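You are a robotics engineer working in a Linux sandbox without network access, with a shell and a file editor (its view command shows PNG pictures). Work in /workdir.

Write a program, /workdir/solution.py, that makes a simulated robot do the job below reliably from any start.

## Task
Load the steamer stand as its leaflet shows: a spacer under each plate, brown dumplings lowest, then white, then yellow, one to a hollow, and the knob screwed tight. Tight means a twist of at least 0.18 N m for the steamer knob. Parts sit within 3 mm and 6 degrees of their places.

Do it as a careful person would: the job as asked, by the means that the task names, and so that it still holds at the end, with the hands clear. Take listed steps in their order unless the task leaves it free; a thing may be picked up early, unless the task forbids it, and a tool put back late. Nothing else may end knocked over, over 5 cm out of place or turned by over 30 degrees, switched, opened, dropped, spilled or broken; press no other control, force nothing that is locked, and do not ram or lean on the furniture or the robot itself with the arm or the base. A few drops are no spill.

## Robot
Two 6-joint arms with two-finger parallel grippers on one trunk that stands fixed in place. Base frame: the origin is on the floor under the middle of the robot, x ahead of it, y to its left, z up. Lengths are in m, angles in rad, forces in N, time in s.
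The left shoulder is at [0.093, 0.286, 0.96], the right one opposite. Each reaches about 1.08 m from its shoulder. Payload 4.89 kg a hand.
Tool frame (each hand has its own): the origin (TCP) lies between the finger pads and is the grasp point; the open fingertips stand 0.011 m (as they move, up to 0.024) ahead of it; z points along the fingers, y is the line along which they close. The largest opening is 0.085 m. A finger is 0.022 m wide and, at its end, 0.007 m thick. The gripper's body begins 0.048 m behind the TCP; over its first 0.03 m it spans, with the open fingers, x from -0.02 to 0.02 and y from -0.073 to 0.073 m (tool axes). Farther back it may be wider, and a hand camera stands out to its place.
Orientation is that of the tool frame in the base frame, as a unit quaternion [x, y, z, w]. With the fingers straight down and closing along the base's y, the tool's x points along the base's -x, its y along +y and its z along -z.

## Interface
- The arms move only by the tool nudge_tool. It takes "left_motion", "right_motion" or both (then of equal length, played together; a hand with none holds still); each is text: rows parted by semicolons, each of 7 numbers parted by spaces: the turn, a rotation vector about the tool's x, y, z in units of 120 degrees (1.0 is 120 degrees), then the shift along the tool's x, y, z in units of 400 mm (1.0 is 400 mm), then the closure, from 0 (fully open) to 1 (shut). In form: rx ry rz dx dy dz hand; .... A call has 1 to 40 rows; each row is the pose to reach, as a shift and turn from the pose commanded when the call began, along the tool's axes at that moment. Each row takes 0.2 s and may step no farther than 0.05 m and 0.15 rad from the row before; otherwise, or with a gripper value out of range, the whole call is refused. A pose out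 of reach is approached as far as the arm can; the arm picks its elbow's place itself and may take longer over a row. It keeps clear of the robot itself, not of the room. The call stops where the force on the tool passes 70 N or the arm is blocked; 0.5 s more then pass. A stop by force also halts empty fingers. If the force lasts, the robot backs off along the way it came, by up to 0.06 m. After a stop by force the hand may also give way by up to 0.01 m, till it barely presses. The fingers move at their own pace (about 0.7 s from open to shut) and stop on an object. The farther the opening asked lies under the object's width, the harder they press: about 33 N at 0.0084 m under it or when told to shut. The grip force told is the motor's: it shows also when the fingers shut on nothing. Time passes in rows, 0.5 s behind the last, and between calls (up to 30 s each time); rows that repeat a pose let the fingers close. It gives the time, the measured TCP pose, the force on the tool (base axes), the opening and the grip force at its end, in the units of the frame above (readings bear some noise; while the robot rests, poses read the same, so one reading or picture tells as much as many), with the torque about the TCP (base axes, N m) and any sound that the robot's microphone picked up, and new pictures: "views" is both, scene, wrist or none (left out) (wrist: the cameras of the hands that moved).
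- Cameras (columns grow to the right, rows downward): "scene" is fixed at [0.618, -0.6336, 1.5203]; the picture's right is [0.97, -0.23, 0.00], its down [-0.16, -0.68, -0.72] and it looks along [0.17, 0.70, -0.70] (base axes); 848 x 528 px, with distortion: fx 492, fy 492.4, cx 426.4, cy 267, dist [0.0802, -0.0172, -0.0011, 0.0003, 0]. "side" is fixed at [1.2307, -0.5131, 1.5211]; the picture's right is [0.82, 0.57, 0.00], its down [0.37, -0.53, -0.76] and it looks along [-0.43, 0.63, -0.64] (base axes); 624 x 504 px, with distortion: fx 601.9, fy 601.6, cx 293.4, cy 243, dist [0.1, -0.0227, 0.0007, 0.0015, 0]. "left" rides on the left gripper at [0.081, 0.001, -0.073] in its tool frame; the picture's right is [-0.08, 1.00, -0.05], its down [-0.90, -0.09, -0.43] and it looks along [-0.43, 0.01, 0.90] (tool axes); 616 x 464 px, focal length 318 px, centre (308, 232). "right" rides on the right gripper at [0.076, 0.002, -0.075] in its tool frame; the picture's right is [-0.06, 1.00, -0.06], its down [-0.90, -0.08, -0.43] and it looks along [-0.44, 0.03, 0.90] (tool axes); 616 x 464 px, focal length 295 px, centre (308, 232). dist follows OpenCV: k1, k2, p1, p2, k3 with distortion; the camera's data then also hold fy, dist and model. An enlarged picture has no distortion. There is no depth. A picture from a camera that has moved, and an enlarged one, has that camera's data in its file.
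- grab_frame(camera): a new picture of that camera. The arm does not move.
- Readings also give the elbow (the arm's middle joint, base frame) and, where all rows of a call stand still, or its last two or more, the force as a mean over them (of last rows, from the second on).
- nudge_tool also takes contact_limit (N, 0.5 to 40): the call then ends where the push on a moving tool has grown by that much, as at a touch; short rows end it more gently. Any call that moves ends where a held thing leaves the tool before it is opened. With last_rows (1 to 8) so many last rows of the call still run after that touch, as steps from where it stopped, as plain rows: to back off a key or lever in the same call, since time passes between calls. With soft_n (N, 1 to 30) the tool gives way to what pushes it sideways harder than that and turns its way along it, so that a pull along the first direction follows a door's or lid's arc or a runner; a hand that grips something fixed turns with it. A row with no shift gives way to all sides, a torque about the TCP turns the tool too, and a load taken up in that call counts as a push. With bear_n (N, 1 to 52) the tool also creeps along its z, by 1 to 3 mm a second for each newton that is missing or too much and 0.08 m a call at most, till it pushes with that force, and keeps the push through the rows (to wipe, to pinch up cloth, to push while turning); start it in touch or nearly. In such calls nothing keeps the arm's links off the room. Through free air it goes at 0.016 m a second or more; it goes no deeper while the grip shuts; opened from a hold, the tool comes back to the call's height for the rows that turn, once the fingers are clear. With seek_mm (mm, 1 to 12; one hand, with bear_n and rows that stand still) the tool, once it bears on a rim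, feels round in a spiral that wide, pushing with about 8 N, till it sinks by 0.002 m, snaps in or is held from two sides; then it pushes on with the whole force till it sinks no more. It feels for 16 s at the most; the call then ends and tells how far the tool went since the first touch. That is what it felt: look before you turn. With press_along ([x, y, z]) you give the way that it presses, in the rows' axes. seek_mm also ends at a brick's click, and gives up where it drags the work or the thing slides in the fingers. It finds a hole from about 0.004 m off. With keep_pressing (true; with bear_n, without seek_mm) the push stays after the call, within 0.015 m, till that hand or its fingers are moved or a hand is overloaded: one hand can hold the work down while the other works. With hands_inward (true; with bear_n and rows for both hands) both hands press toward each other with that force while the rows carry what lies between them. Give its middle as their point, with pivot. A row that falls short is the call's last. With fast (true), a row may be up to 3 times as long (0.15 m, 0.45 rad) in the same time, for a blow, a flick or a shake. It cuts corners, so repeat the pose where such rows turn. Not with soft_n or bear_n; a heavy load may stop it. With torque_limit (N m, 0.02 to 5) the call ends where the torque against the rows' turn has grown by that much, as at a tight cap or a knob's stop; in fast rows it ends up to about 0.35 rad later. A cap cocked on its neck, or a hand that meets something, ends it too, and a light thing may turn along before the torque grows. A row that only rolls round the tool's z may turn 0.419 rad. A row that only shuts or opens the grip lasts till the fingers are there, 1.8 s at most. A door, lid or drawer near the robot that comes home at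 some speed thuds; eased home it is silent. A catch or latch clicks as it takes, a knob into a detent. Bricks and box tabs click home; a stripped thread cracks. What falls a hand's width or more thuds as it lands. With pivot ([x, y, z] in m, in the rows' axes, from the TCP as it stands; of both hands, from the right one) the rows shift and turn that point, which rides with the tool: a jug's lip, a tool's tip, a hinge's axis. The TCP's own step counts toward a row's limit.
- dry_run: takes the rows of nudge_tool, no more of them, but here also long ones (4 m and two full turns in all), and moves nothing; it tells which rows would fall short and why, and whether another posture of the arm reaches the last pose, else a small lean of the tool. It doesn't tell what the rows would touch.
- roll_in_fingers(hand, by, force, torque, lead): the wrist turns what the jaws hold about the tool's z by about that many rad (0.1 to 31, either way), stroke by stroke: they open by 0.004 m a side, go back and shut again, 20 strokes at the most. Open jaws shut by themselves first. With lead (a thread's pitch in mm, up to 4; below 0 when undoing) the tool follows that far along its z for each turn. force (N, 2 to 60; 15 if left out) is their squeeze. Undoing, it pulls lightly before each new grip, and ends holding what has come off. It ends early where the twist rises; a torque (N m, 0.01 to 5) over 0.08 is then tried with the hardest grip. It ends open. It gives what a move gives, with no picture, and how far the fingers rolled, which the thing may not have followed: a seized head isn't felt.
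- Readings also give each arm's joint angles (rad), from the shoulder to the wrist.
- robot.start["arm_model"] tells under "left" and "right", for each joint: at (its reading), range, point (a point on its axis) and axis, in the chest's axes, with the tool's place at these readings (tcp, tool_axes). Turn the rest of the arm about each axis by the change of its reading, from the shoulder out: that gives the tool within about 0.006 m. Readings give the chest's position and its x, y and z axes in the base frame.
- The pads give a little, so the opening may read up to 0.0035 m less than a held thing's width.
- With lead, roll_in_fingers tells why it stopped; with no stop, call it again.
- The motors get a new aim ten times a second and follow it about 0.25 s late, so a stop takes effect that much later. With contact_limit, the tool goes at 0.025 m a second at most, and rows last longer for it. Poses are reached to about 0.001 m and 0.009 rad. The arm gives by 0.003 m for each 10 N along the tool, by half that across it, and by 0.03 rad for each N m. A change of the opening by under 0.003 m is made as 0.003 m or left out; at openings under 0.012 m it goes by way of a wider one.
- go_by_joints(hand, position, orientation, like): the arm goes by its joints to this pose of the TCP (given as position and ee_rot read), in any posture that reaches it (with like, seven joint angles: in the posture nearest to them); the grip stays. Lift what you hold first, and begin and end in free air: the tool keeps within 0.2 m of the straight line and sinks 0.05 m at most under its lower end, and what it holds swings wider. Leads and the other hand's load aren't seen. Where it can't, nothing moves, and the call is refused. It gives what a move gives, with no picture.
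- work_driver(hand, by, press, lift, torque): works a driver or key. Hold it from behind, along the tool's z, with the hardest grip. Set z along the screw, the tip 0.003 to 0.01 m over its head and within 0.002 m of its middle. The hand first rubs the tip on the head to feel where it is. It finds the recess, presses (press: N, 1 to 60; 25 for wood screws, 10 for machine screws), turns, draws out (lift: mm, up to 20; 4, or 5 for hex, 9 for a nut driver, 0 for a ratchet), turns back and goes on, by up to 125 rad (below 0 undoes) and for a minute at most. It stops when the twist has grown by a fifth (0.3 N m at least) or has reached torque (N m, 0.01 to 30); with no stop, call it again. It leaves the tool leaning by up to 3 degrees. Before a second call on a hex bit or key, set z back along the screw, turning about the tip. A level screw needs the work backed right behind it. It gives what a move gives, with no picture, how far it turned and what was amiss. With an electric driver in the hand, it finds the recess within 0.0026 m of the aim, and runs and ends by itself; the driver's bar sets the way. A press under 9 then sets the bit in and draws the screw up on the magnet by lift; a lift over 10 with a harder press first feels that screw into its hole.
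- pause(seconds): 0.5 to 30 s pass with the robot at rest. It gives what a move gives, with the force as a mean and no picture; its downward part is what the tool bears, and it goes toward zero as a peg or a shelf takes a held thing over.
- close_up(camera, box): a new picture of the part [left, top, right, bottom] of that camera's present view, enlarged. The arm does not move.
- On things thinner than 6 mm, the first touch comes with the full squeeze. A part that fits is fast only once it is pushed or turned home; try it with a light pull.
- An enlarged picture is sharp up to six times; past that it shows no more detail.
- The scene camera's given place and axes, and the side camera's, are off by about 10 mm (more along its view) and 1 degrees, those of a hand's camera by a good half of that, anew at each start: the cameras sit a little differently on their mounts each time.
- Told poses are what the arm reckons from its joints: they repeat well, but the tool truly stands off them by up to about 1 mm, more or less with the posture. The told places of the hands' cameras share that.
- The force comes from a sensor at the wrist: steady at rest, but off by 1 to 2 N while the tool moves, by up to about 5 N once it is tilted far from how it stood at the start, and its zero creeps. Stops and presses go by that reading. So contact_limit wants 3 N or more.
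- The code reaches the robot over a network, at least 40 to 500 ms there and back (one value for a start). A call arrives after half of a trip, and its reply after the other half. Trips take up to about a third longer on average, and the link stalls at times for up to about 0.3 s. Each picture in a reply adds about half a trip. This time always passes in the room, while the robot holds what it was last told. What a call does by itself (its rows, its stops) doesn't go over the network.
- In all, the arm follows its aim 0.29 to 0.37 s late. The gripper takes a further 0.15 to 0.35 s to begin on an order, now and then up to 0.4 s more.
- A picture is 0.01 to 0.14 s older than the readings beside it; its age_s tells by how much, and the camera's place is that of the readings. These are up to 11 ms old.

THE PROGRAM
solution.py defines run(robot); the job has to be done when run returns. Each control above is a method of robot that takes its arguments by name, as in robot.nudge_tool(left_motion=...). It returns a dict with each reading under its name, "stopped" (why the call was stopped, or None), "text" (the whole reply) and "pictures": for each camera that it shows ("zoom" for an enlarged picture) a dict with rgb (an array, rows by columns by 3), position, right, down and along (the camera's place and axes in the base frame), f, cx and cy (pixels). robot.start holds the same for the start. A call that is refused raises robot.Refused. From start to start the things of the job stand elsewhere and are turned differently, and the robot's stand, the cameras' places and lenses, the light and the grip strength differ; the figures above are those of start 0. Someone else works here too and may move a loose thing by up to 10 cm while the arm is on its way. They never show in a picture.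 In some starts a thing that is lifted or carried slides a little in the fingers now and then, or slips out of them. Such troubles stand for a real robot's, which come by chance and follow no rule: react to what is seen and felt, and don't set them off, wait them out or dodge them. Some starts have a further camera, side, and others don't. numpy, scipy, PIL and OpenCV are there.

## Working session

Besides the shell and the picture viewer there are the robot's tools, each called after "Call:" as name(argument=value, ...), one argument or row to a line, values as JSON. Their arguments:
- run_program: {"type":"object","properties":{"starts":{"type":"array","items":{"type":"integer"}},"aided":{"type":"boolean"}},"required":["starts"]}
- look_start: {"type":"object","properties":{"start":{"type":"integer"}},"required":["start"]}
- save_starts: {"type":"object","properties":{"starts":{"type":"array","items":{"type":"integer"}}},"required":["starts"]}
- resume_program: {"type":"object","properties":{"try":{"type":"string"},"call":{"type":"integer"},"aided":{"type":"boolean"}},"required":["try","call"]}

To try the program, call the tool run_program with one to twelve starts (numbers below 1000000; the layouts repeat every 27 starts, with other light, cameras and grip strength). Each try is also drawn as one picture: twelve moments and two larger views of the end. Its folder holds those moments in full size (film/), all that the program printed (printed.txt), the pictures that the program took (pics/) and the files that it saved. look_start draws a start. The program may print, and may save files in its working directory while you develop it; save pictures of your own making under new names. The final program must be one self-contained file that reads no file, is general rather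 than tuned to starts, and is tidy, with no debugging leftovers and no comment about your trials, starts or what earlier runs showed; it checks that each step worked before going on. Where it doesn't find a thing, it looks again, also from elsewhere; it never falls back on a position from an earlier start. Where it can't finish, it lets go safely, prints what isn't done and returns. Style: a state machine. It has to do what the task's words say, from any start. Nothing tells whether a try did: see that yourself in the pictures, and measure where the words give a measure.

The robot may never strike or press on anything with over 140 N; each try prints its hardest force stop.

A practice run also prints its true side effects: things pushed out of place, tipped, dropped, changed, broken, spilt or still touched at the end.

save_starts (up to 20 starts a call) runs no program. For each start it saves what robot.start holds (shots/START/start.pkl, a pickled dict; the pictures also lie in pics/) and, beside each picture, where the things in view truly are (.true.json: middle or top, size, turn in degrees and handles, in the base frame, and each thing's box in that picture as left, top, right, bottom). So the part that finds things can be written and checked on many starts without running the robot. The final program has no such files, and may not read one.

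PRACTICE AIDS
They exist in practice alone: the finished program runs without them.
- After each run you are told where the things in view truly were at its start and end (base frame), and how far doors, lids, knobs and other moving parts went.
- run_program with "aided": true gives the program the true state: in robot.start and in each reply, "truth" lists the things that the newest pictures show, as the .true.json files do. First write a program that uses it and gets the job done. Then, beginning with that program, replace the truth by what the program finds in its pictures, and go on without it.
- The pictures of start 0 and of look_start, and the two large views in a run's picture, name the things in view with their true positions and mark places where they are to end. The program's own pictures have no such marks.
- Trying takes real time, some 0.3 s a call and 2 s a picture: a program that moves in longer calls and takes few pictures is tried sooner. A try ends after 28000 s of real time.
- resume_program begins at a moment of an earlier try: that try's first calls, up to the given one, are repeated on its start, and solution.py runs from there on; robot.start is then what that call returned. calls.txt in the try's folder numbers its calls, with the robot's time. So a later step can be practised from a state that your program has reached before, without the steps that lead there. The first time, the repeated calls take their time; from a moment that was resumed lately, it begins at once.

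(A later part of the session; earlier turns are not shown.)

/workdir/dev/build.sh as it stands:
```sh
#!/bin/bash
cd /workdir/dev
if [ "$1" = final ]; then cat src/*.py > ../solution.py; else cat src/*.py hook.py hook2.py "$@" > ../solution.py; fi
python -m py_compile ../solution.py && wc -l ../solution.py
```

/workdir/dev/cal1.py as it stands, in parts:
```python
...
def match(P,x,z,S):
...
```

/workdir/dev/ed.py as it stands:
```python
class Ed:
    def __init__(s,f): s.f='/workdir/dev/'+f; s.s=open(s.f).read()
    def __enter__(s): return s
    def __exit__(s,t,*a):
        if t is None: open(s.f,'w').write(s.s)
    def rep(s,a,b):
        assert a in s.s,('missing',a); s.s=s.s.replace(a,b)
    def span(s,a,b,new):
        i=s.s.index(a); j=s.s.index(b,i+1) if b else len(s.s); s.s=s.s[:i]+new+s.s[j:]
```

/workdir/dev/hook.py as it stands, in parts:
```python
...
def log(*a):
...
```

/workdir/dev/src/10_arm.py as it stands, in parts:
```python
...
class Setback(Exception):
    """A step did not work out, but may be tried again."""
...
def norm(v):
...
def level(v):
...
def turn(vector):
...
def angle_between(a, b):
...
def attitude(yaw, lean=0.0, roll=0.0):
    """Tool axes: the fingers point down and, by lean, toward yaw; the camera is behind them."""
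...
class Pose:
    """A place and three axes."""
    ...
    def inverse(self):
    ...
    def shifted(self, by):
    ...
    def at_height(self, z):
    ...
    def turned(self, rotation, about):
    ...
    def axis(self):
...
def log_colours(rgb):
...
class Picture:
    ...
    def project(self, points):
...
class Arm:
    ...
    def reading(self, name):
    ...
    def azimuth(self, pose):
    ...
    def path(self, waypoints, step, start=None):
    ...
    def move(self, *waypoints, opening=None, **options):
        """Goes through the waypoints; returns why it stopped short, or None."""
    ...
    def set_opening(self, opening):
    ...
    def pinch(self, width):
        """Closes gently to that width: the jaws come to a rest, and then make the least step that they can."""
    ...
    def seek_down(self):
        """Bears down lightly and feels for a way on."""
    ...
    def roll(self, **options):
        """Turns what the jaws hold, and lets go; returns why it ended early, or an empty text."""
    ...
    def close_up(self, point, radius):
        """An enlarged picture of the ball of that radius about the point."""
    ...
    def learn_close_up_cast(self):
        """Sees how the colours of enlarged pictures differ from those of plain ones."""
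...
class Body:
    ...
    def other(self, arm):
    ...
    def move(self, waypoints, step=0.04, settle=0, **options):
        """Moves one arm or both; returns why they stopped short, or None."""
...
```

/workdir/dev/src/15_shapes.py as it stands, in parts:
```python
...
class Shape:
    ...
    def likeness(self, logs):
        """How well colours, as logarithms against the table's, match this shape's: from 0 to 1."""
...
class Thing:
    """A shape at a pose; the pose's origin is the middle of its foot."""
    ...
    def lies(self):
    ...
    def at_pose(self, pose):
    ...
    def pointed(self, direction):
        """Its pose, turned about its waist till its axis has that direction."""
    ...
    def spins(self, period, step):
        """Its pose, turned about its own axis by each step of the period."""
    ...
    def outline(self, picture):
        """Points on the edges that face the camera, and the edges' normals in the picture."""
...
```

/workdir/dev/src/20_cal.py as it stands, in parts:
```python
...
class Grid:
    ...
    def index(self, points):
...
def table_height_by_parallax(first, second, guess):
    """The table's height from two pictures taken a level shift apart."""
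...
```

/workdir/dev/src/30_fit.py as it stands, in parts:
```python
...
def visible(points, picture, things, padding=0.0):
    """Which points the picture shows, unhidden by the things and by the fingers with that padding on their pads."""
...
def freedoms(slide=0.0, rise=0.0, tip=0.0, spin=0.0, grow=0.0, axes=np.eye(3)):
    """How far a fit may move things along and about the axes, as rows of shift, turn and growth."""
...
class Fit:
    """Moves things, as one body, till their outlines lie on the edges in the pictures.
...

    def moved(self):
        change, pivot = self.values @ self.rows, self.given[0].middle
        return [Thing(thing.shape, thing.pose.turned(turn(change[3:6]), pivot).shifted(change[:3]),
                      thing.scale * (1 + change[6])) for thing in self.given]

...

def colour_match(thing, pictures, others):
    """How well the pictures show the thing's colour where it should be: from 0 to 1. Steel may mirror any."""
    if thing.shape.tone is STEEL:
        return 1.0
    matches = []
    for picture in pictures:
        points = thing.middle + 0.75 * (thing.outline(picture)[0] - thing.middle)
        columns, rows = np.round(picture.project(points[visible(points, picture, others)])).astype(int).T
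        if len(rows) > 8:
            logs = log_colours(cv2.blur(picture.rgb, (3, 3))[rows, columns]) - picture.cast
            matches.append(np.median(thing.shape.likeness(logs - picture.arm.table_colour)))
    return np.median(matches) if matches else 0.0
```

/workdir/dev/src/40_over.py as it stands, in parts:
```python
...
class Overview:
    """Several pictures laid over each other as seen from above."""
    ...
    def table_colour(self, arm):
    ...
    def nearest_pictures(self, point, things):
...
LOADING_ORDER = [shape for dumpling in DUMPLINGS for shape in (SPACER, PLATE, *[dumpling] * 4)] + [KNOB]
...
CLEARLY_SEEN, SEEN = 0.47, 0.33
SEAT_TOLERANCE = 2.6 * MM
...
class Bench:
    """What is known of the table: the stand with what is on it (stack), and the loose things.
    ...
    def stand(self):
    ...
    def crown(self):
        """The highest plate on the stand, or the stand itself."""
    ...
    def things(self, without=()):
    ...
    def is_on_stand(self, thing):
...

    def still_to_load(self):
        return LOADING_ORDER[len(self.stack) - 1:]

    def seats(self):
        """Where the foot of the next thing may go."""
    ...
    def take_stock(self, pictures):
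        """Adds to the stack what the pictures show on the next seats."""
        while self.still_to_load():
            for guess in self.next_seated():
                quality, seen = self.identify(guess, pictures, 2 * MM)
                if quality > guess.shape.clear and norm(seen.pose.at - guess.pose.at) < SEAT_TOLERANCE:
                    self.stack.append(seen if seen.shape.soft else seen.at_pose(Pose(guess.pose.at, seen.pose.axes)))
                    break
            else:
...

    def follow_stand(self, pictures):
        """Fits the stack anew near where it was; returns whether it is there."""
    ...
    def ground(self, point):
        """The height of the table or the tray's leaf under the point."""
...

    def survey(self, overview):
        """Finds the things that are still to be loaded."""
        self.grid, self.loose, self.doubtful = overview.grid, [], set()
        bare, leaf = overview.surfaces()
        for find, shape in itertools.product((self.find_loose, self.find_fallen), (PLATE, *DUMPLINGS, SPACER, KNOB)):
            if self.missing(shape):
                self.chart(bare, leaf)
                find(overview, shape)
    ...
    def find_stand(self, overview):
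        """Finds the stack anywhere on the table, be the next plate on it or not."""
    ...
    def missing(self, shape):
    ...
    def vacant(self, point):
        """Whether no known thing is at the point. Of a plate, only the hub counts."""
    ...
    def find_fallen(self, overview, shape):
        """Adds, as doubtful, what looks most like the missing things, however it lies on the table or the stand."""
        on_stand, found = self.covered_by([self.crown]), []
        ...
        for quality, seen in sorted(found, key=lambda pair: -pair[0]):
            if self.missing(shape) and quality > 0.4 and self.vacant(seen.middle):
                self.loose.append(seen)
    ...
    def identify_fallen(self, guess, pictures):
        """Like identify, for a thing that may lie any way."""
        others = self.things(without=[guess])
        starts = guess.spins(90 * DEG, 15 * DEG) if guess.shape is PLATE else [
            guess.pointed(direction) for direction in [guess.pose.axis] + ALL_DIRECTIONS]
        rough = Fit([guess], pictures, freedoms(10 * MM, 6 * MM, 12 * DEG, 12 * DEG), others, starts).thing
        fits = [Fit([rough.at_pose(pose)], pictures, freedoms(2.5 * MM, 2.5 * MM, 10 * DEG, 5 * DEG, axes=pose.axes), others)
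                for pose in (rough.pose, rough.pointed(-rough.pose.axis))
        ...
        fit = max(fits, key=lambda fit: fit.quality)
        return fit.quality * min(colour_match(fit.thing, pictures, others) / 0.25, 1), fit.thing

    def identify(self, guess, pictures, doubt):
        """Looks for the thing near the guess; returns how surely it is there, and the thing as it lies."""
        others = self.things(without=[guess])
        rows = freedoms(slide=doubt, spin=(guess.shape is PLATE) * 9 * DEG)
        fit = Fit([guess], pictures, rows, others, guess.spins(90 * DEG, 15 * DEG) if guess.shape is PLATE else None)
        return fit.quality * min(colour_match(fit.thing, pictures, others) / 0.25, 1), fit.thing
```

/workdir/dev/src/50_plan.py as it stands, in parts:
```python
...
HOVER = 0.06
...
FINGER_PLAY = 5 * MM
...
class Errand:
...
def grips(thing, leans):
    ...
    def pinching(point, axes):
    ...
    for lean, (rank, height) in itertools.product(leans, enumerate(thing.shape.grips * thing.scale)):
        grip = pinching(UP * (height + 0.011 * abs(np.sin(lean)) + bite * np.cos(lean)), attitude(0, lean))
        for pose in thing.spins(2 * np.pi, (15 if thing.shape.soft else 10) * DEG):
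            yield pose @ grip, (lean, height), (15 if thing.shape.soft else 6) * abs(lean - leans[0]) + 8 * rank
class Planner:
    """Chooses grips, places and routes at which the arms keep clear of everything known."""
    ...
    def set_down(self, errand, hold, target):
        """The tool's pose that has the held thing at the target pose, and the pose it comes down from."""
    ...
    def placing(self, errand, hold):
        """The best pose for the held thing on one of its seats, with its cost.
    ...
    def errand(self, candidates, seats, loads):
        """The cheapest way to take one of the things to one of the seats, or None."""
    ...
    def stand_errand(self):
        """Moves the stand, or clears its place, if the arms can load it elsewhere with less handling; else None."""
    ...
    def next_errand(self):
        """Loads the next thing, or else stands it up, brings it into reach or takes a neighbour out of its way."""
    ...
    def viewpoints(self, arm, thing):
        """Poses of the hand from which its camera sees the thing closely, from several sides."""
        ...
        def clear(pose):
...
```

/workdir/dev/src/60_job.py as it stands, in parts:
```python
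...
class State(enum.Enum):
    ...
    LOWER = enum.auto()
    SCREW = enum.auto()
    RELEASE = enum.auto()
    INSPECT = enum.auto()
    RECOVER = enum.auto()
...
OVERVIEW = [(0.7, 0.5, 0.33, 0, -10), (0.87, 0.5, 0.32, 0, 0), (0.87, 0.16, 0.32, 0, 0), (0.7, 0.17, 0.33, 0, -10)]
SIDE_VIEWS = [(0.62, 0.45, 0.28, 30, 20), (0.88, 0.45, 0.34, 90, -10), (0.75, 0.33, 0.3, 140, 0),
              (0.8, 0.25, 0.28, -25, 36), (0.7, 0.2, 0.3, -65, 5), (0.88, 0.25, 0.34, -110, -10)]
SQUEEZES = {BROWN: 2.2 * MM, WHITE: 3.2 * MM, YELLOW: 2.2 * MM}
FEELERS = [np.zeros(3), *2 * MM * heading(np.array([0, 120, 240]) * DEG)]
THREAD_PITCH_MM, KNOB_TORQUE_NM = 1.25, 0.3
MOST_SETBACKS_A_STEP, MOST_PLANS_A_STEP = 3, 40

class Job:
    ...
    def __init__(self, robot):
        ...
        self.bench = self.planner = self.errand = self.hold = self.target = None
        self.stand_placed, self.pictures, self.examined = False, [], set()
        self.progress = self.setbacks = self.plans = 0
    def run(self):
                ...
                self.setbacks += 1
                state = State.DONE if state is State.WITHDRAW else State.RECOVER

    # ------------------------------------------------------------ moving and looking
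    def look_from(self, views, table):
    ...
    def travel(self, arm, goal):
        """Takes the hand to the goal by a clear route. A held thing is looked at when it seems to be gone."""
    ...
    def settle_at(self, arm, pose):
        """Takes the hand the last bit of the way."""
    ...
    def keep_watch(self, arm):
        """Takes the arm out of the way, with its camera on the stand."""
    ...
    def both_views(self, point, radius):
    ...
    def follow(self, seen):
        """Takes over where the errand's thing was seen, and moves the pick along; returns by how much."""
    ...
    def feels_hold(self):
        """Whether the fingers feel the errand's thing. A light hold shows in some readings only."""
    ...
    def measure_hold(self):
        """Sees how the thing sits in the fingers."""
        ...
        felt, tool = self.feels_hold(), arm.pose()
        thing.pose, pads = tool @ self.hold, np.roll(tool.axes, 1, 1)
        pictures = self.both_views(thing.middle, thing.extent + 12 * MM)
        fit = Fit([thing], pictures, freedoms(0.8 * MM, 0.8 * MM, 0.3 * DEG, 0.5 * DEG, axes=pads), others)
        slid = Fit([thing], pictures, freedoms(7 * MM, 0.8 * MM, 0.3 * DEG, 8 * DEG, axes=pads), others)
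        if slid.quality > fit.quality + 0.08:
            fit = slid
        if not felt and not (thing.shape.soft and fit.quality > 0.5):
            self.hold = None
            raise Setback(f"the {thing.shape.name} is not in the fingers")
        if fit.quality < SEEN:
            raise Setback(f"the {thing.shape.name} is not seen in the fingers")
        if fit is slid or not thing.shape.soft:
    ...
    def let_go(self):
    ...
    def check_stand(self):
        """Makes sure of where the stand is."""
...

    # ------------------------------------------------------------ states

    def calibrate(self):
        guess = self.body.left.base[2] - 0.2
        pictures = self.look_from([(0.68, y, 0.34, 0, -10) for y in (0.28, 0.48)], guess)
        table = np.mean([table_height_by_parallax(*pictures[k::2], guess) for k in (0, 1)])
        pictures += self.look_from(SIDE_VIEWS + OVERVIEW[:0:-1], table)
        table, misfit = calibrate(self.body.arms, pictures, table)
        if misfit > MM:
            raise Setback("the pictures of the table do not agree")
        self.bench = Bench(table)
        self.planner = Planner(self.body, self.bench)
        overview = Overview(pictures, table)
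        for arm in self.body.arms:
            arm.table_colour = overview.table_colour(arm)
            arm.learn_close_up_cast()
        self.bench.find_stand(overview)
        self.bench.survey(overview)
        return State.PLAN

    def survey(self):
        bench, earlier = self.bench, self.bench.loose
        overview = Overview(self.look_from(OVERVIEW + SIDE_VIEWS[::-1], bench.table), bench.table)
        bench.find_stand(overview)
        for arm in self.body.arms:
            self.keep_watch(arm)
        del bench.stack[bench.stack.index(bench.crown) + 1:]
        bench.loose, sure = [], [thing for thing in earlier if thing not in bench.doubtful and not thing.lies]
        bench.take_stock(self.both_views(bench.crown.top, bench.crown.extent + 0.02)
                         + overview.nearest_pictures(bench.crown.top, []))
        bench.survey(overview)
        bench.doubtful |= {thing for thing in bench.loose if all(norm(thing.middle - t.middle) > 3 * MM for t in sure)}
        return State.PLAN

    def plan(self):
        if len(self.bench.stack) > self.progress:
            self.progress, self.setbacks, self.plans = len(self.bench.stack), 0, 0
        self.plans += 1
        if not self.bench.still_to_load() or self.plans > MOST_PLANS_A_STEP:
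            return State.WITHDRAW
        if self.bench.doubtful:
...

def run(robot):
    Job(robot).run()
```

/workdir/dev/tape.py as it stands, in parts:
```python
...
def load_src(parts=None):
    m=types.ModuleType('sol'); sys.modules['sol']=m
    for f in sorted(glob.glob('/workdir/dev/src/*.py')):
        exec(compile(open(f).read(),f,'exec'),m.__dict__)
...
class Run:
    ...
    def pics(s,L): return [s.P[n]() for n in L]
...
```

View /workdir/pics/a.png

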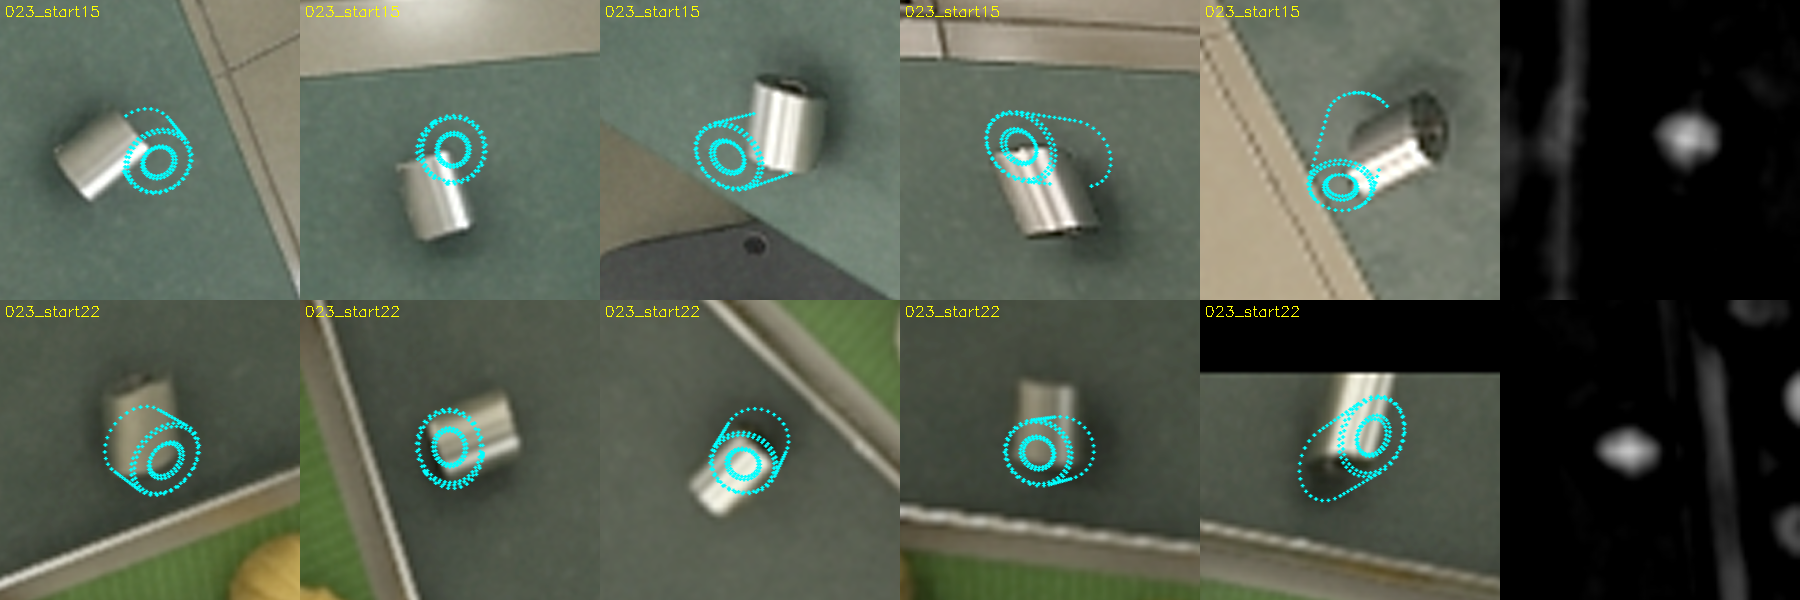

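```bash
cd /workdir/dev && cat > /tmp/e2.py <<'E'
import sys; sys.path.insert(0,'/workdir/dev')
from ed import Ed
with Ed('src/50_plan.py') as e:
    e.rep('''        grip = pinching(UP * (height + 0.011 * abs(np.sin(lean)) + bite * np.cos(lean)), attitude(0, lean))
''','''        corner = 0.011 * abs(np.sin(lean))
        tips = max(height, corner + 2.5 * MM) if thing.shape.soft else height + corner
        grip = pinching(UP * (tips + bite * np.cos(lean)), attitude(0, lean))
''')
with Ed('src/40_over.py') as e:
    e.rep('''    def still_to_load(self):''','''    def is_on_rod(self, thing):
        return norm(level(thing.middle - self.stand.middle)) < 5 * MM

    def still_to_load(self):''')
    e.rep('''        """Adds to the stack what the pictures show on the next seats."""
        while self.still_to_load():''','''        """Adds to the stack what the pictures show on the next seats, up to the knob."""
        while len(self.still_to_load()) > 1:''')
    e.rep('''    def follow_stand(self''','''    def knob_on_rod(self, pictures):
        """The knob as the pictures show it on the rod, however far it is screwed down; or None."""
        if self.still_to_load() != [KNOB]:
            return None
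        guess = Thing(KNOB, Pose(self.seats()[0] + 4 * MM * UP), self.scale)
        fit = Fit([guess], pictures, freedoms(slide=3 * MM, rise=6 * MM), self.stack)
        return fit.thing if fit.quality > CLEARLY_SEEN else None

    def follow_stand(self''')
    e.rep('''    def survey(self, overview):''','''    def floor(self, point, things):
        """The lowest level at which something may rest at the point, among these things."""
        return max([self.ground(point)] + [
            thing.pose.at[2] + 3 * MM * self.scale for thing in things
            if thing.shape in (STAND, PLATE) and norm(level(point - thing.middle)) < 0.9 * thing.radius])

    def survey(self, overview):''')
    e.rep('''        self.grid, self.loose, self.doubtful = overview.grid, [], set()
''','''        knob = self.knob_on_rod(overview.nearest_pictures(self.stand.top, []))
        self.grid, self.loose, self.doubtful = overview.grid, [knob] if knob else [], set()
''')
    e.rep('''            if self.missing(shape):
                self.chart''','''            if self.missing(shape) > 0:
                self.chart''')
    e.rep('''        """Adds, as doubtful, what looks most like the missing things, however it lies on the table or the stand."""''',
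          '''        """Adds, as doubtful, whatever may be one of the missing things, however it lies on the table or the stand."""''')
    e.rep('if self.missing(shape) and quality > 0.4 and','if self.missing(shape) > -2 and quality > SEEN and')
    e.span('        fits = [Fit([rough.at_pose(pose)]','    def identify(self','''        sightings = []
        for pose in (rough.pose, rough.pointed(-rough.pose.axis)):
            if guess.shape not in ALIKE_EITHER_WAY_UP or pose.axis[2] >= 0:
                rows = freedoms(2.5 * MM, 2.5 * MM, 10 * DEG, 5 * DEG, axes=pose.axes)
                fit = Fit([rough.at_pose(pose)], pictures, rows, others)
                afloat = min(fit.thing.lowest - self.floor(fit.thing.middle, others), 3 * MM)
                sightings.append((fit.likelihood() - 0.03 * max(abs(afloat) / MM - 1, 0), fit.thing))
        return max(sightings, key=lambda sighting: sighting[0])

''')
    e.rep('        return fit.quality * min(colour_match(fit.thing, pictures, others) / 0.25, 1), fit.thing','        return fit.likelihood(), fit.thing')
    e.rep('''        others = self.things(without=[guess])
        rows = freedoms(slide=doubt, spin=(guess.shape is PLATE) * 9 * DEG)
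        fit = Fit([guess], pictures, rows, others, guess.spins(90 * DEG, 15 * DEG) if guess.shape is PLATE else None)
''','''        rows = freedoms(slide=doubt, spin=(guess.shape is PLATE) * 9 * DEG)
        starts = guess.spins(90 * DEG, 15 * DEG) if guess.shape is PLATE else None
        fit = Fit([guess], pictures, rows, self.things(without=[guess]), starts)
''')
with Ed('src/30_fit.py') as e:
    e.span('\n\ndef colour_match',None,'')
    e.rep('''    def moved(self):''','''    def likelihood(self):
        """The quality, lessened where the pictures do not show the thing's colour. Steel may mirror any."""
        thing, matches = self.thing, []
        if thing.shape.tone is STEEL:
            return self.quality
        for picture in self.pictures:
            points = thing.middle + 0.75 * (thing.outline(picture)[0] - thing.middle)
            columns, rows = np.round(picture.project(points[visible(points, picture, self.others)])).astype(int).T
            if len(rows) > 8:
                logs = log_colours(cv2.blur(picture.rgb, (3, 3))[rows, columns]) - picture.cast
                matches.append(np.median(thing.shape.likeness(logs - picture.arm.table_colour)))
        return self.quality * min(np.median(matches or [0]) / 0.25, 1)

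    def moved(self):''')
with Ed('src/60_job.py') as e:
    e.rep('    SCREW = enum.auto()\n','    SCREW = enum.auto()\n    TIGHTEN = enum.auto()\n')
    e.rep('YELLOW: 2.2 * MM}','YELLOW: 2.8 * MM}')
    e.rep('THREAD_PITCH_MM, KNOB_TORQUE_NM = 1.25, 0.3','THREAD_PITCH_MM = 1.25\nSEATING_NM, TIGHT_NM, TWIST_LIMIT_NM = 0.08, 0.22, 0.29')
    e.rep('MOST_PLANS_A_STEP = 3, 40','MOST_PLANS_A_STEP = 5, 50')
    e.rep('self.stand_placed, self.pictures, self.examined = False, [], set()','self.stand_spot, self.pictures, self.examined = np.zeros(3), [], {}')
    e.rep('''                state = State.DONE if state is State.WITHDRAW else State.RECOVER
''','''                state = (State.DONE if state is State.WITHDRAW else
                         State.WITHDRAW if self.setbacks > 2 * MOST_SETBACKS_A_STEP else State.RECOVER)
        undone = self.bench.still_to_load() if self.bench and self.bench.stack else LOADING_ORDER
        print(f"Not done: the knob is not tight; still to load: {', '.join(shape.name for shape in undone)}."
              if undone else "Done: the stand is loaded and the knob is tight.")
''')
    e.span('        thing.pose, pads = tool @ self.hold','        if fit.quality < SEEN:','''        thing.pose, pads = tool @ self.hold, np.roll(tool.axes, 1, 1)
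        pictures = self.both_views(thing.middle, thing.extent + 12 * MM)
        spin = freedoms(spin=(thing.shape is PLATE) * 14 * DEG, axes=thing.pose.axes)
        fit = Fit([thing], pictures, freedoms(0.8 * MM, 0.8 * MM, 0.3 * DEG, 0.5 * DEG, axes=pads), others)
        slid = Fit([thing], pictures, np.r_[freedoms(7 * MM, 0.8 * MM, 0.3 * DEG, 8 * DEG, axes=pads), spin], others)
        if slid.quality > fit.quality + 0.08 and norm(slid.thing.middle - thing.middle) < (16 if felt else 5) * MM:
            fit = slid
        if not felt and not (thing.shape.soft and fit.quality > 0.5):
            self.hold = None
            raise Setback(f"the {thing.shape.name} is not in the fingers")
''')
    e.span('    # ------------------------------------------------------------ states','\n\ndef run(robot)','''    # ------------------------------------------------------------ states

    def calibrate(self):
        """Calibrates the hand cameras on the table, and finds all things in the same pictures."""
        guess = self.body.left.base[2] - 0.2
        pictures = self.look_from([(0.68, y, 0.34, 0, -10) for y in (0.28, 0.48)], guess)
        table = np.mean([table_height_by_parallax(*pictures[k::2], guess) for k in (0, 1)])
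        pictures += self.look_from(SIDE_VIEWS + OVERVIEW[:0:-1], table)
        table, misfit = calibrate(self.body.arms, pictures, table)
        if misfit > MM:
            raise Setback("the pictures of the table do not agree")
        self.bench = Bench(table)
        self.planner = Planner(self.body, self.bench)
        overview = Overview(pictures, table)
        for arm in self.body.arms:
            arm.table_colour = overview.table_colour(arm)
            arm.learn_close_up_cast()
        self.bench.find_stand(overview)
        self.bench.survey(overview)
        return State.PLAN

    def survey(self):
        """Finds everything anew. What has moved is to be examined."""
        bench = self.bench
        sure = [thing for thing in bench.loose if thing not in bench.doubtful and not thing.lies]
        overview = Overview(self.look_from(OVERVIEW + SIDE_VIEWS[::-1], bench.table), bench.table)
        bench.find_stand(overview)
        for arm in self.body.arms:
            self.keep_watch(arm)
        bench.stack, bench.loose = bench.stack[:bench.stack.index(bench.crown) + 1], []
        bench.take_stock(self.both_views(bench.crown.top, bench.crown.extent + 0.02)
                         + overview.nearest_pictures(bench.crown.top, []))
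        bench.survey(overview)
        bench.doubtful |= {thing for thing in bench.loose if not bench.is_on_rod(thing)
                           and all(norm(thing.middle - other.middle) > 3 * MM for other in sure)}
        return State.PLAN

    def plan(self):
        """Chooses the next errand."""
        bench = self.bench
        if len(bench.stack) > self.progress:
            self.progress, self.setbacks, self.plans = len(bench.stack), 0, 0
        self.plans += 1
        if not bench.still_to_load() or self.plans > MOST_PLANS_A_STEP:
            return State.WITHDRAW
        if bench.doubtful:
            return State.EXAMINE
        if len(bench.stack) == 1 and norm(bench.stand.middle - self.stand_spot) > 0.02:
            self.errand = self.planner.stand_errand()
            if self.errand:
                return State.APPROACH
            self.stand_spot = bench.stand.middle
        self.errand = self.planner.next_errand()
        return State.APPROACH

    def examine(self):
        """Looks closely at a doubtful thing from several sides, to see whether it is there and how it lies."""
        bench, thing, pictures = self.bench, self.bench.doubtful.pop(), []
        arm = min(self.body.arms, key=lambda arm: norm(thing.middle - arm.base))
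        self.keep_watch(self.body.other(arm))
        arm.opening = FULL_GAP
        for pose in self.planner.viewpoints(arm, thing):
            self.travel(arm, pose)
            pictures.append(arm.close_up(thing.middle, thing.extent + 0.02))
        bench.loose.remove(thing)
        if bench.is_on_stand(thing):
            bench.take_stock(pictures)
        standing = thing.at_pose(Pose(level(thing.middle) + UP * bench.ground(thing.middle)))
        quality, seen = bench.identify(standing, pictures, 10 * MM)
        quality, seen = max((quality + 0.06, seen), bench.identify_fallen(thing, pictures), key=lambda pair: pair[0])
        if quality > CLEARLY_SEEN and bench.vacant(seen.middle):
            bench.loose.append(seen)
            self.examined[seen] = quality
        alike = [other for other in bench.loose if other.shape is thing.shape and other not in bench.doubtful]
        if len(alike) > bench.still_to_load().count(thing.shape):
            bench.loose.remove(min(alike, key=lambda other: self.examined.get(other, 1)))
        return State.PLAN

    def approach(self):
        """Takes the hand over the thing, and makes sure that it is still there."""
        arm, thing = self.errand.arm, self.errand.thing
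        self.keep_watch(self.body.other(arm))
        self.travel(arm, self.errand.pick.shifted(HOVER * UP))
        arm.set_opening(thing.width + 2 * FINGER_PLAY)
        self.pictures = [arm.close_up(thing.middle, thing.extent + 0.013)]
        quality, seen = self.bench.identify(thing, self.pictures, 8 * MM)
        if quality < SEEN:
            raise Setback(f"the {thing.shape.name} is not where it was")
        if quality < thing.shape.clear + 0.08 and not self.bench.is_on_rod(thing) and thing not in self.examined:
            self.bench.doubtful.add(thing)
            return State.PLAN
        return State.PLAN if self.follow(seen) > 3 * MM else State.GRASP

    def grasp(self):
        """Grips the thing and lifts it a little."""
        arm, thing = self.errand.arm, self.errand.thing
        arm.move(self.errand.pick, step=5 * MM, contact_limit=4)
        if norm(arm.pose().at - self.errand.pick.at) > 6 * MM:
            raise Setback(f"the hand met something on its way to the {thing.shape.name}")
        self.pictures.append(arm.close_up(thing.middle, thing.extent + 0.01))
        fit, newest = (Fit([thing], pictures, freedoms(slide=1.5 * MM), self.bench.things(without=[thing]))
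                       for pictures in (self.pictures, self.pictures[1:]))
        if newest.quality < 0.25:
            raise Setback(f"the {thing.shape.name} is not between the fingers")
        self.follow(fit.thing)
        self.settle_at(arm, self.errand.pick)
        if thing.shape is KNOB and self.bench.is_on_rod(thing):
            return State.SCREW
        hold = arm.pose().inverse() @ thing.pose
        sides = thing.at_pose(hold).span(np.array([0, 1, 0]))
        self.hold = hold.shifted((0, -(sides.mean() if thing.lies else hold.at[1]), 0))
        if thing.shape.soft:
            arm.pinch(np.ptp(sides) * thing.width / (2 * thing.radius) - SQUEEZES[thing.shape])
        else:
            arm.move(opening=0, settle=1)
        for _ in range(3):
            if not arm.move(self.errand.pick.shifted(0.025 * UP), step=7 * MM, settle=1):
                break
        self.measure_hold()
        return State.CARRY

    def carry(self):
        """Brings the thing over its place, and sees again how it is held and where the stand is."""
        arm, thing = self.errand.arm, self.errand.thing
        for _ in range(4):
            _, self.target = self.planner.placing(self.errand, self.hold)
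            if not self.target:
                break
            self.travel(arm, self.planner.set_down(self.errand, self.hold, self.target)[1])
            self.measure_hold()
            if self.errand.loads:
                self.check_stand()
                self.errand.seats = self.bench.seats()
                self.target.at = min(self.errand.seats, key=lambda seat: norm(seat - self.target.at))
            above = self.planner.set_down(self.errand, self.hold, self.target)[1]
            if norm(above.at - arm.pose().at) < 4 * MM and angle_between(above.axis, arm.pose().axis) < 3 * DEG:
                self.settle_at(arm, above)
                return State.THREAD if self.errand.loads and not thing.shape.soft else State.LOWER
        raise Setback(f"the {thing.shape.name} cannot be brought over its place")

    def thread(self):
        """Gets the thing's hole on to the rod."""
        arm, thing = self.errand.arm, self.errand.thing
        _, above = self.planner.set_down(self.errand, self.hold, self.target)

        def is_on():
            return (arm.pose() @ self.hold).at[2] < self.bench.stand.top[2] - 5 * MM

        for feeler in FEELERS:
            arm.move(above.shifted(feeler), above.shifted(feeler - 0.02 * UP), step=2 * MM, contact_limit=6)
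            if not is_on() and self.feels_hold():
                arm.seek_down()
            if not self.feels_hold():
                self.hold = None
                raise Setback(f"the {thing.shape.name} left the fingers")
            if is_on():
                return State.SCREW if thing.shape is KNOB else State.LOWER
            arm.move(arm.aim().at_height(above.at[2]), step=5 * MM)
        raise Setback(f"the {thing.shape.name} does not go on the rod")

    def lower(self):
        """Lowers the thing to its place."""
        arm, thing = self.errand.arm, self.errand.thing
        height = self.planner.set_down(self.errand, self.hold, self.target)[0].at[2]
        on_rod = self.errand.loads and not thing.shape.soft
        for _ in range(3):
            if arm.pose().at[2] > height:
                arm.move(arm.aim().at_height(height), step=5 * MM, contact_limit=12 if on_rod else 4)
            if arm.pose().at[2] < height + 3 * MM:
                return State.RELEASE
            if on_rod:
                arm.seek_down()
            elif "left the tool" not in (self.body.readings["stopped"] or ""):
                break
        raise Setback(f"the {thing.shape.name} does not go down to its place")

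    def screw(self):
        """Runs the knob down to its seat. Where it binds higher up, it is turned back and run down anew."""
        arm, knob, self.hold = self.errand.arm, self.errand.thing, None
        for _ in range(3):
            if not any(arm.roll(by=31, lead=THREAD_PITCH_MM, torque=SEATING_NM) for _ in range(5)):
                break
            seen = self.bench.knob_on_rod(self.both_views(self.bench.stand.top, knob.extent + 0.02))
            if not seen:
                break
            if seen.pose.at[2] < self.bench.seats()[0][2] + SEAT_TOLERANCE:
                return State.TIGHTEN
            arm.roll(by=-3, lead=-THREAD_PITCH_MM)
        raise Setback("the knob does not run down to its seat")

    def tighten(self):
        """Twists the knob till it has twice borne the torque, pushing down so that the stand does not turn along."""
        arm, borne = self.errand.arm, 0
        start, opening = Pose(arm.pose().at, attitude(arm.azimuth(arm.pose()))), arm.opening
        for push in np.array([4, 4, 5, 6, 7, 8]) * MM:
            arm.move(start, settle=1)
            zero, pushing = arm.reading("ft_torque")[2], start.shifted(-push * UP)
            arm.move(opening=0, settle=1)
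            twist = [pushing.turned(turn(-angle * UP), pushing.at) for angle in np.arange(0, 1, 0.04)]
            stopped = arm.move(pushing, *twist, torque_limit=TWIST_LIMIT_NM)
            borne += "torque grew" in (stopped or "") or arm.reading("ft_torque")[2] - zero > TIGHT_NM
            arm.set_opening(opening)
            if borne == 2:
                self.target = Pose(self.bench.seats()[0])
                return State.RELEASE
        raise Setback("the knob does not come tight")

    def release(self):
        """Lets go and takes the hand clear."""
        self.let_go()
        self.errand.thing.pose = self.target
        return State.INSPECT

    def inspect(self):
        """Sees that the thing is where it was put."""
        bench, thing, count = self.bench, self.errand.thing, len(self.bench.stack)
        if thing is bench.stand or self.errand.loads and not thing.shape.soft:
            self.check_stand()
        if self.errand.loads:
            bench.loose.remove(thing)
            pictures = self.both_views(thing.middle, thing.extent + 0.02)
            knob = bench.knob_on_rod(pictures)
            if knob:
                bench.stack.append(knob)
            bench.take_stock(pictures)
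            if len(bench.stack) == count:
                raise Setback(f"the {thing.shape.name} is not seen in its place")
        elif thing in self.examined:
            bench.doubtful.add(thing)
        return State.PLAN

    def recover(self):
        """Frees the hand after a setback, so that the table can be looked over again."""
        if self.hold:
            return State.PUT_BACK
        if self.errand:
            errand, self.errand = self.errand, None
            errand.arm.set_opening(max(errand.thing.width + 2 * FINGER_PLAY, errand.arm.gap()))
            self.keep_watch(errand.arm)
        if self.setbacks > MOST_SETBACKS_A_STEP:
            return State.WITHDRAW
        return State.SURVEY if self.bench and self.bench.stack else State.CALIBRATE

    def put_back(self):
        """Sets the held thing down where it was taken."""
        arm, pick = self.errand.arm, self.errand.pick
        with contextlib.suppress(Setback):
            self.travel(arm, pick.shifted(HOVER / 2 * UP))
        if self.hold:
            arm.move(arm.aim().at_height(pick.at[2]), step=5 * MM, contact_limit=4)
        self.let_go()
        return State.RECOVER

    def withdraw(self):
        """Takes both hands clear of the work."""
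        if self.bench and self.bench.stack:
            for arm in self.body.arms:
                self.keep_watch(arm)
        return State.DONE
''')
E
python /tmp/e2.py && ./build.sh && awk 'length>120{print FILENAME": "FNR}' src/*.py; cat > t18.py <<'E'
# quality of the second grasp picture alone
from tape import *
S=load_src(); out={}
for d in sorted(glob.glob('/workdir/runs/028*')):
    R=Run(S,d)
    for k,f in R.fits.items():
        if f['state']=='grasp' and len(f['rows'])==2:
            th=R.things(f['things'])[0]; P=R.pics(f['pics'][1:]); O=R.things(f['others'])
            A=S.Fit([th],P,f['rows'],O); B=S.Fit([th.at_pose(th.pose.shifted(0.012*P[0].pose.axes[:,1]*(1,1,0)))],P,f['rows'],O)
            out.setdefault(th.shape.name[:2],[]).append((A.quality,B.quality))
for k,v in out.items(): v=np.array(v); print(k,len(v),np.round(np.sort(v[:,0])[:5],2),np.round(np.sort(v[:,1])[-5:],2))
E
python t18.py
```

```text
1969 ../solution.py
kn 49 [0.09 0.74 0.75 0.75 0.75] [0.37 0.37 0.38 0.39 0.4 ]
st 6 [0.66 0.68 0.7  0.73 0.74] [0.37 0.39 0.41 0.42 0.44]
sp 20 [0.28 0.63 0.73 0.76 0.77] [0.78 0.79 0.8  0.81 0.85]
pl 18 [0.44 0.46 0.47 0.48 0.5 ] [0.46 0.47 0.5  0.52 0.52]
br 25 [0.86 0.87 0.87 0.88 0.88] [0.44 0.44 0.45 0.45 0.52]
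wh 24 [0.82 0.84 0.86 0.88 0.9 ] [0.34 0.35 0.36 0.37 0.4 ]
ye 29 [0.77 0.8  0.82 0.83 0.83] [0.39 0.41 0.41 0.46 0.48]
```

```bash
cd /workdir/dev && sed -i 's/if newest.quality < 0.25:/if newest.quality < thing.shape.clear - 0.05:/' src/60_job.py && ./build.sh && cat > sm.py <<'E'
# one-paragraph summary of each run's log
import sys,glob,re
for d in [x for a in sys.argv[1:] for x in sorted(glob.glob('/workdir/runs/'+a))]:
    out=[]; st=''
    for l in open(d+'/log.txt'):
        m=re.match(r'([A-Z_]+)  #(\d+) t=(.*)',l)
        if m:
            st,n,t=m.groups()
            if st in('SURVEY','EXAMINE','PUT_BACK','SCREW','TIGHTEN','WITHDRAW'): out.append(st[:3]+('#'+n if st!='EXAMINE' else ''))
        m=re.match(r'   (left|right) (\w+).*att \[(.*?)\] (load|aside)',l)
        if m: out.append(m[1][0].upper()+m[2][:2]+('>' if m[4]=='aside' else ''))
        if '!!' in l: out.append('!!#%s '%n+l.strip()[12:-2])
        if 'INJECTED' in l: out.append('DROP')
        if 'went since' in l: out.append('seek')
        if 'torque grew' in l: out.append('tq')
        if 'Error' in l: out.append(l.strip())
    print(d.split('/')[-1],'t='+t,' '.join(out))
E
```

```text
1969 ../solution.py
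```

Call:
run_program(
  starts=[12,14,16],
  aided=true,
)

```text
start 12: the program ran to its end; ended at 1071 s after 523 calls; force stops 0; side effects: none; picture: runs/031_start12/film.png
truly, at the start (base frame, m): steamer stand middle [0.941, 0.113, 0.827], turned 139.0 degrees; spacer tube middle [0.642, -0.039, 0.749], turned -57.0 degrees; steamer plate middle [0.728, 0.141, 0.752], turned -16.0 degrees; jaggery dumpling middle [0.748, -0.315, 0.752], turned -70.0 degrees; jaggery dumpling middle [0.679, -0.25, 0.752], turned 93.0 degrees; jaggery dumpling middle [0.66, -0.201, 0.752], turned 33.0 degrees; jaggery dumpling middle [0.727, -0.25, 0.752], turned -20.0 degrees; spacer tube middle [0.895, -0.471, 0.749], turned 174.0 degrees; steamer plate middle [0.749, 0.38, 0.752], turned -29.0 degrees; rice dumpling middle [0.787, -0.235, 0.756], turned 138.0 degrees; rice dumpling middle [0.707, -0.372, 0.756], turned -136.0 degrees; rice dumpling middle [0.691, -0.308, 0.756], turned 97.0 degrees; rice dumpling middle [0.81, -0.307, 0.756], turned -4.0 degrees; spacer tube middle [0.664, 0.042, 0.749], turned -157.0 degrees; steamer plate middle [1.035, 0.308, 0.752], turned -74.0 degrees; saffron dumpling middle [0.742, -0.197, 0.759], turned 24.0 degrees
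truly, at the end (base frame, m): steamer stand middle [0.802, -0.031, 0.827], turned 119.0 degrees; spacer tube middle [0.803, -0.03, 0.76], turned -50.0 degrees; steamer plate middle [0.803, -0.03, 0.836], turned -65.0 degrees; jaggery dumpling middle [0.82, -0.068, 0.784], turned -88.0 degrees; jaggery dumpling middle [0.84, -0.014, 0.784], turned 179.0 degrees; jaggery dumpling middle [0.765, -0.048, 0.784], turned -1.0 degrees; jaggery dumpling middle [0.785, 0.007, 0.784], turned -68.0 degrees; spacer tube middle [0.803, -0.03, 0.861], turned -161.0 degrees; steamer plate middle [0.803, -0.031, 0.785], turned -64.0 degrees; rice dumpling middle [0.787, 0.008, 0.839], turned 101.0 degrees; rice dumpling middle [0.765, -0.048, 0.839], turned -125.0 degrees; rice dumpling middle [0.84, -0.014, 0.839], turned 91.0 degrees; rice dumpling middle [0.82, -0.068, 0.839], turned -25.0 degrees; spacer tube middle [0.803, -0.031, 0.811], turned -160.0 degrees; steamer plate middle [0.803, -0.03, 0.887], turned -65.0 degrees; saffron dumpling middle [0.766, -0.048, 0.892], turned 20.0 degrees
Done: the stand is loaded and the knob is tight.

start 14: the program ran to its end; ended at 865 s after 508 calls; force stops 0; side effects: none; picture: runs/031_start14/film.png
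truly, at the start (base frame, m): steamer stand middle [0.835, -0.074, 0.823], turned -110.0 degrees; spacer tube middle [0.717, -0.245, 0.745], turned -4.0 degrees; steamer plate middle [0.782, 0.121, 0.748], turned -47.0 degrees; jaggery dumpling middle [0.822, -0.424, 0.748], turned 150.0 degrees; jaggery dumpling middle [0.777, -0.29, 0.748], turned 74.0 degrees; jaggery dumpling middle [0.864, -0.459, 0.748], turned 87.0 degrees; jaggery dumpling middle [0.832, -0.499, 0.748], turned -94.0 degrees; spacer tube middle [0.929, -0.142, 0.745], turned -123.0 degrees; steamer plate middle [0.801, 0.289, 0.748], turned -35.0 degrees; rice dumpling middle [0.805, -0.38, 0.753], turned 137.0 degrees; rice dumpling middle [0.912, -0.376, 0.753], turned -24.0 degrees; rice dumpling middle [0.926, -0.462, 0.753], turned -70.0 degrees; rice dumpling middle [0.887, -0.269, 0.753], turned 79.0 degrees; spacer tube middle [0.675, -0.213, 0.745], turned -42.0 degrees; steamer plate middle [1.018, 0.165, 0.748], turned -88.0 degrees; saffron dumpling middle [0.828, -0.27, 0.755], turned -61.0 degrees
truly, at the end (base frame, m): steamer stand middle [0.801, -0.06, 0.823], turned -111.0 degrees; spacer tube middle [0.801, -0.06, 0.807], turned 9.0 degrees; steamer plate middle [0.801, -0.06, 0.833], turned -60.0 degrees; jaggery dumpling middle [0.765, -0.081, 0.781], turned -120.0 degrees; jaggery dumpling middle [0.821, -0.096, 0.781], turned 58.0 degrees; jaggery dumpling middle [0.781, -0.025, 0.781], turned 69.0 degrees; jaggery dumpling middle [0.836, -0.04, 0.781], turned -95.0 degrees; spacer tube middle [0.801, -0.061, 0.858], turned -152.0 degrees; steamer plate middle [0.801, -0.061, 0.782], turned -61.0 degrees; rice dumpling middle [0.836, -0.04, 0.836], turned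 152.0 degrees; rice dumpling middle [0.764, -0.082, 0.836], turned -8.0 degrees; rice dumpling middle [0.822, -0.096, 0.836], turned -24.0 degrees; rice dumpling middle [0.78, -0.024, 0.836], turned 78.0 degrees; spacer tube middle [0.801, -0.06, 0.756], turned -44.0 degrees; steamer plate middle [0.801, -0.06, 0.884], turned -148.0 degrees; saffron dumpling middle [0.779, -0.026, 0.89], turned 89.0 degrees
Done: the stand is loaded and the knob is tight.

start 16: the program ran to its end; ended at 1212 s after 713 calls; force stops 0; side effects: none; picture: runs/031_start16/film.png
truly, at the start (base frame, m): steamer stand middle [0.858, 0.03, 0.836], turned -2.0 degrees; spacer tube middle [0.71, -0.252, 0.758], turned -43.0 degrees; steamer plate middle [0.733, 0.207, 0.761], turned -27.0 degrees; jaggery dumpling middle [0.813, -0.288, 0.761], turned -92.0 degrees; jaggery dumpling middle [0.821, -0.174, 0.761], turned -100.0 degrees; jaggery dumpling middle [0.789, -0.238, 0.761], turned -172.0 degrees; jaggery dumpling middle [0.899, -0.128, 0.761], turned 140.0 degrees; spacer tube middle [1.043, -0.103, 0.758], turned 59.0 degrees; steamer plate middle [0.701, 0.399, 0.761], turned -71.0 degrees; rice dumpling middle [0.831, -0.12, 0.765], turned -24.0 degrees; rice dumpling middle [0.873, -0.18, 0.765], turned 41.0 degrees; rice dumpling middle [0.919, -0.252, 0.765], turned -9.0 degrees; rice dumpling middle [0.917, -0.18, 0.765], turned 131.0 degrees; spacer tube middle [0.815, -0.359, 0.758], turned -19.0 degrees; steamer plate middle [0.893, 0.285, 0.761], turned -80.0 degrees; saffron dumpling middle [0.873, -0.308, 0.768], turned 15.0 degrees
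truly, at the end (base frame, m): steamer stand middle [0.755, 0.03, 0.836], turned -8.0 degrees; spacer tube middle [0.756, 0.03, 0.769], turned -17.0 degrees; steamer plate middle [0.755, 0.03, 0.845], turned -19.0 degrees; jaggery dumpling middle [0.768, 0.068, 0.793], turned -142.0 degrees; jaggery dumpling middle [0.794, 0.016, 0.793], turned -103.0 degrees; jaggery dumpling middle [0.742, -0.01, 0.793], turned 126.0 degrees; jaggery dumpling middle [0.716, 0.044, 0.793], turned -163.0 degrees; spacer tube middle [0.756, 0.03, 0.87], turned 71.0 degrees; steamer plate middle [0.755, 0.03, 0.794], turned -109.0 degrees; rice dumpling middle [0.715, 0.043, 0.848], turned -29.0 degrees; rice dumpling middle [0.793, 0.017, 0.848], turned 53.0 degrees; rice dumpling middle [0.769, 0.069, 0.848], turned 62.0 degrees; rice dumpling middle [0.742, -0.008, 0.848], turned 172.0 degrees; spacer tube middle [0.756, 0.03, 0.82], turned 23.0 degrees; steamer plate middle [0.756, 0.03, 0.896], turned -109.0 degrees; saffron dumpling middle [0.741, -0.01, 0.901], turned 132.0 degrees
grasp: the hand met something on its way to the brown dumpling
carry: the yellow dumpling cannot be brought over its place
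grasp: the yellow dumpling is not in the fingers
Done: the stand is loaded and the knob is tight.
```

```bash
cd /workdir/dev && python sm.py '031*'; grep -B12 '!!' ../runs/031_start16/log.txt | cut -c1-200
```

```text
031_start12 t=1062.9 Lst> Rkn> Rsp Lpl Rbr Rbr Rbr Rbr Lsp Lpl Rwh Rwh Rwh Rwh Rsp Lpl Rye Rye Rye Rye Rkn SCR#503 TIG#508 tq tq Rkn WIT#522
031_start14 t=858.6 Rst> Rsp Lpl Rbr Rbr Rbr Rbr Rsp Lpl Rwh Rwh Rwh Rwh Rsp Lpl Rye Rye Rye Rye Rye EXA Rye Rkn SCR#489 TIG#493 tq tq Rkn WIT#507
031_start16 t=1205.6 Lst> Rsp Lpl Rbr !!#108 the hand met something on its way to the brown dumpling SUR#111 EXA Rbr Rbr Rbr Rbr Rsp Lpl Rwh Rwh Rwh Rwh Rsp Lpl Rye !!#454 the yellow dumpling cannot be brought over its place PUT#474 SUR#480 EXA Rye !!#525 the yellow dumpling is not in the fingers SUR#543 EXA Rye Rye Rye Rye Rkn SCR#693 TIG#698 tq tq Rkn WIT#712
  fit50 stand+1 q=0.64 at [0.7556 0.0292 0.8364] moved [-0.  0.  0.] tilt 0.0 truth: d=[-0.4 -0.8  0.4] tilt=0
  fit51 plate q=0.59 at [0.7554 0.0293 0.7953] moved [-0.2  0.1  0. ] tilt 0.0 truth: d=[0.4 0.3 1.3] tilt=0
  fit52 brown  q=0.32 at [0.7633 0.068  0.7945] moved [-2.8 -0.6  0. ] tilt 0.0 
  fit53 brown  q=0.13 at [0.7153 0.0398 0.7945] moved [-0.9  0.1  0. ] tilt 0.0 
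  fit54 brown  q=0.27 at [ 0.7431 -0.0067  0.7945] moved [-2.1  3.6  0. ] tilt 0.0 
  fit55 brown  q=0.36 at [0.7973 0.0215 0.7945] moved [2.2 2.7 0. ] tilt 0.0 
PLAN  #104 t=170.4
   right brown dumpling [ 0.821 -0.174  0.761] att [30.  8.  0.] load cpu 2.3
APPROACH  #104 t=170.4
  fit56 brown  q=0.90 at [ 0.8215 -0.1739  0.7614] moved [0.9 0.5 0. ] tilt 0.0 truth: d=[0.5 0.1 0.4] tilt=0
GRASP  #108 t=185.6
   #109 nudge_tool t=188.5: stopped in row 12 (right hand): the force on the tool changed by as much as was asked
  !! Setback('the hand met something on its way to the brown dumpling')
--
  fit232 yellow q=0.62 at [0.716  0.0399 0.9429] moved [ 0.4  0.6 -0.7] tilt 0.1 
  fit233 yellow q=0.81 at [0.7126 0.0378 0.9475] moved [-3.1 -1.6  3.9] tilt 4.8 
  fit234 stand+14 q=0.64 at [0.756  0.0299 0.8364] moved [0.8 0.8 0. ] tilt 0.0 truth: d=[-0.  -0.1  0.4] tilt=0
  fit235 yellow q=0.78 at [0.7664 0.0698 0.9474] moved [ 0.6  0.2 -0.2] tilt 0.2 
  fit236 yellow q=0.91 at [0.7689 0.0714 0.9438] moved [ 3.   1.8 -3.8] tilt 4.5 
  fit237 stand+14 q=0.63 at [0.756  0.0297 0.8364] moved [ 0.1 -0.2  0. ] tilt 0.0 truth: d=[ 0.  -0.3  0.4] tilt=0
  fit238 yellow q=0.54 at [0.7158 0.0397 0.9445] moved [-0.1 -0.1  0.1] tilt 0.2 
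  fit239 yellow q=0.84 at [0.7131 0.0381 0.9481] moved [-2.9 -1.7  3.6] tilt 4.2 
  fit240 stand+14 q=0.62 at [0.756  0.03   0.8364] moved [-0.   0.3  0. ] tilt 0.0 truth: d=[ 0.  -0.   0.4] tilt=0
  fit241 yellow q=0.77 at [0.7662 0.0701 0.9476] moved [ 0.1 -0.1 -0.6] tilt 0.1 
  fit242 yellow q=0.90 at [0.7686 0.0717 0.944 ] moved [ 2.5  1.5 -4.2] tilt 4.3 
  fit243 stand+14 q=0.64 at [0.7561 0.0297 0.8364] moved [ 0.  -0.3  0. ] tilt 0.0 truth: d=[ 0.1 -0.3  0.4] tilt=0
  !! Setback('the yellow dumpling cannot be brought over its place')
--
  fit259 yellow q=0.79 at [ 0.8754 -0.2467  0.7527] moved [ 0.5 -0.1 -3.6] tilt 177.3 
PLAN  #522 t=770.1
   right yellow dumpling [ 0.875 -0.246  0.768] att [-0. -0.  0.] load cpu 1.3
APPROACH  #522 t=770.1
  fit260 yellow q=0.71 at [ 0.8757 -0.2466  0.7676] moved [ 0.6 -0.2  0. ] tilt 0.0 
GRASP  #525 t=779.6
  fit261 yellow q=0.76 at [ 0.8759 -0.2466  0.7676] moved [ 0.2 -0.   0. ] tilt 0.0 
  fit262 yellow q=0.85 at [ 0.8761 -0.2466  0.7676] moved [ 0.4 -0.1  0. ] tilt 0.0 
   #529 nudge_tool t=785.9: stopped in row 1 (right hand): the held thing left the tool
   #534 nudge_tool t=791.5: stopped in row 1 (right hand): the held thing left the tool
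  fit263 yellow q=0.15 at [ 0.8759 -0.2465  0.7924] moved [-0.4 -0.1 -0.3] tilt 0.5 
  fit264 yellow q=0.70 at [ 0.8767 -0.2462  0.7674] moved [  0.4   0.1 -25.3] tilt 0.9 
  !! Setback('the yellow dumpling is not in the fingers')
```

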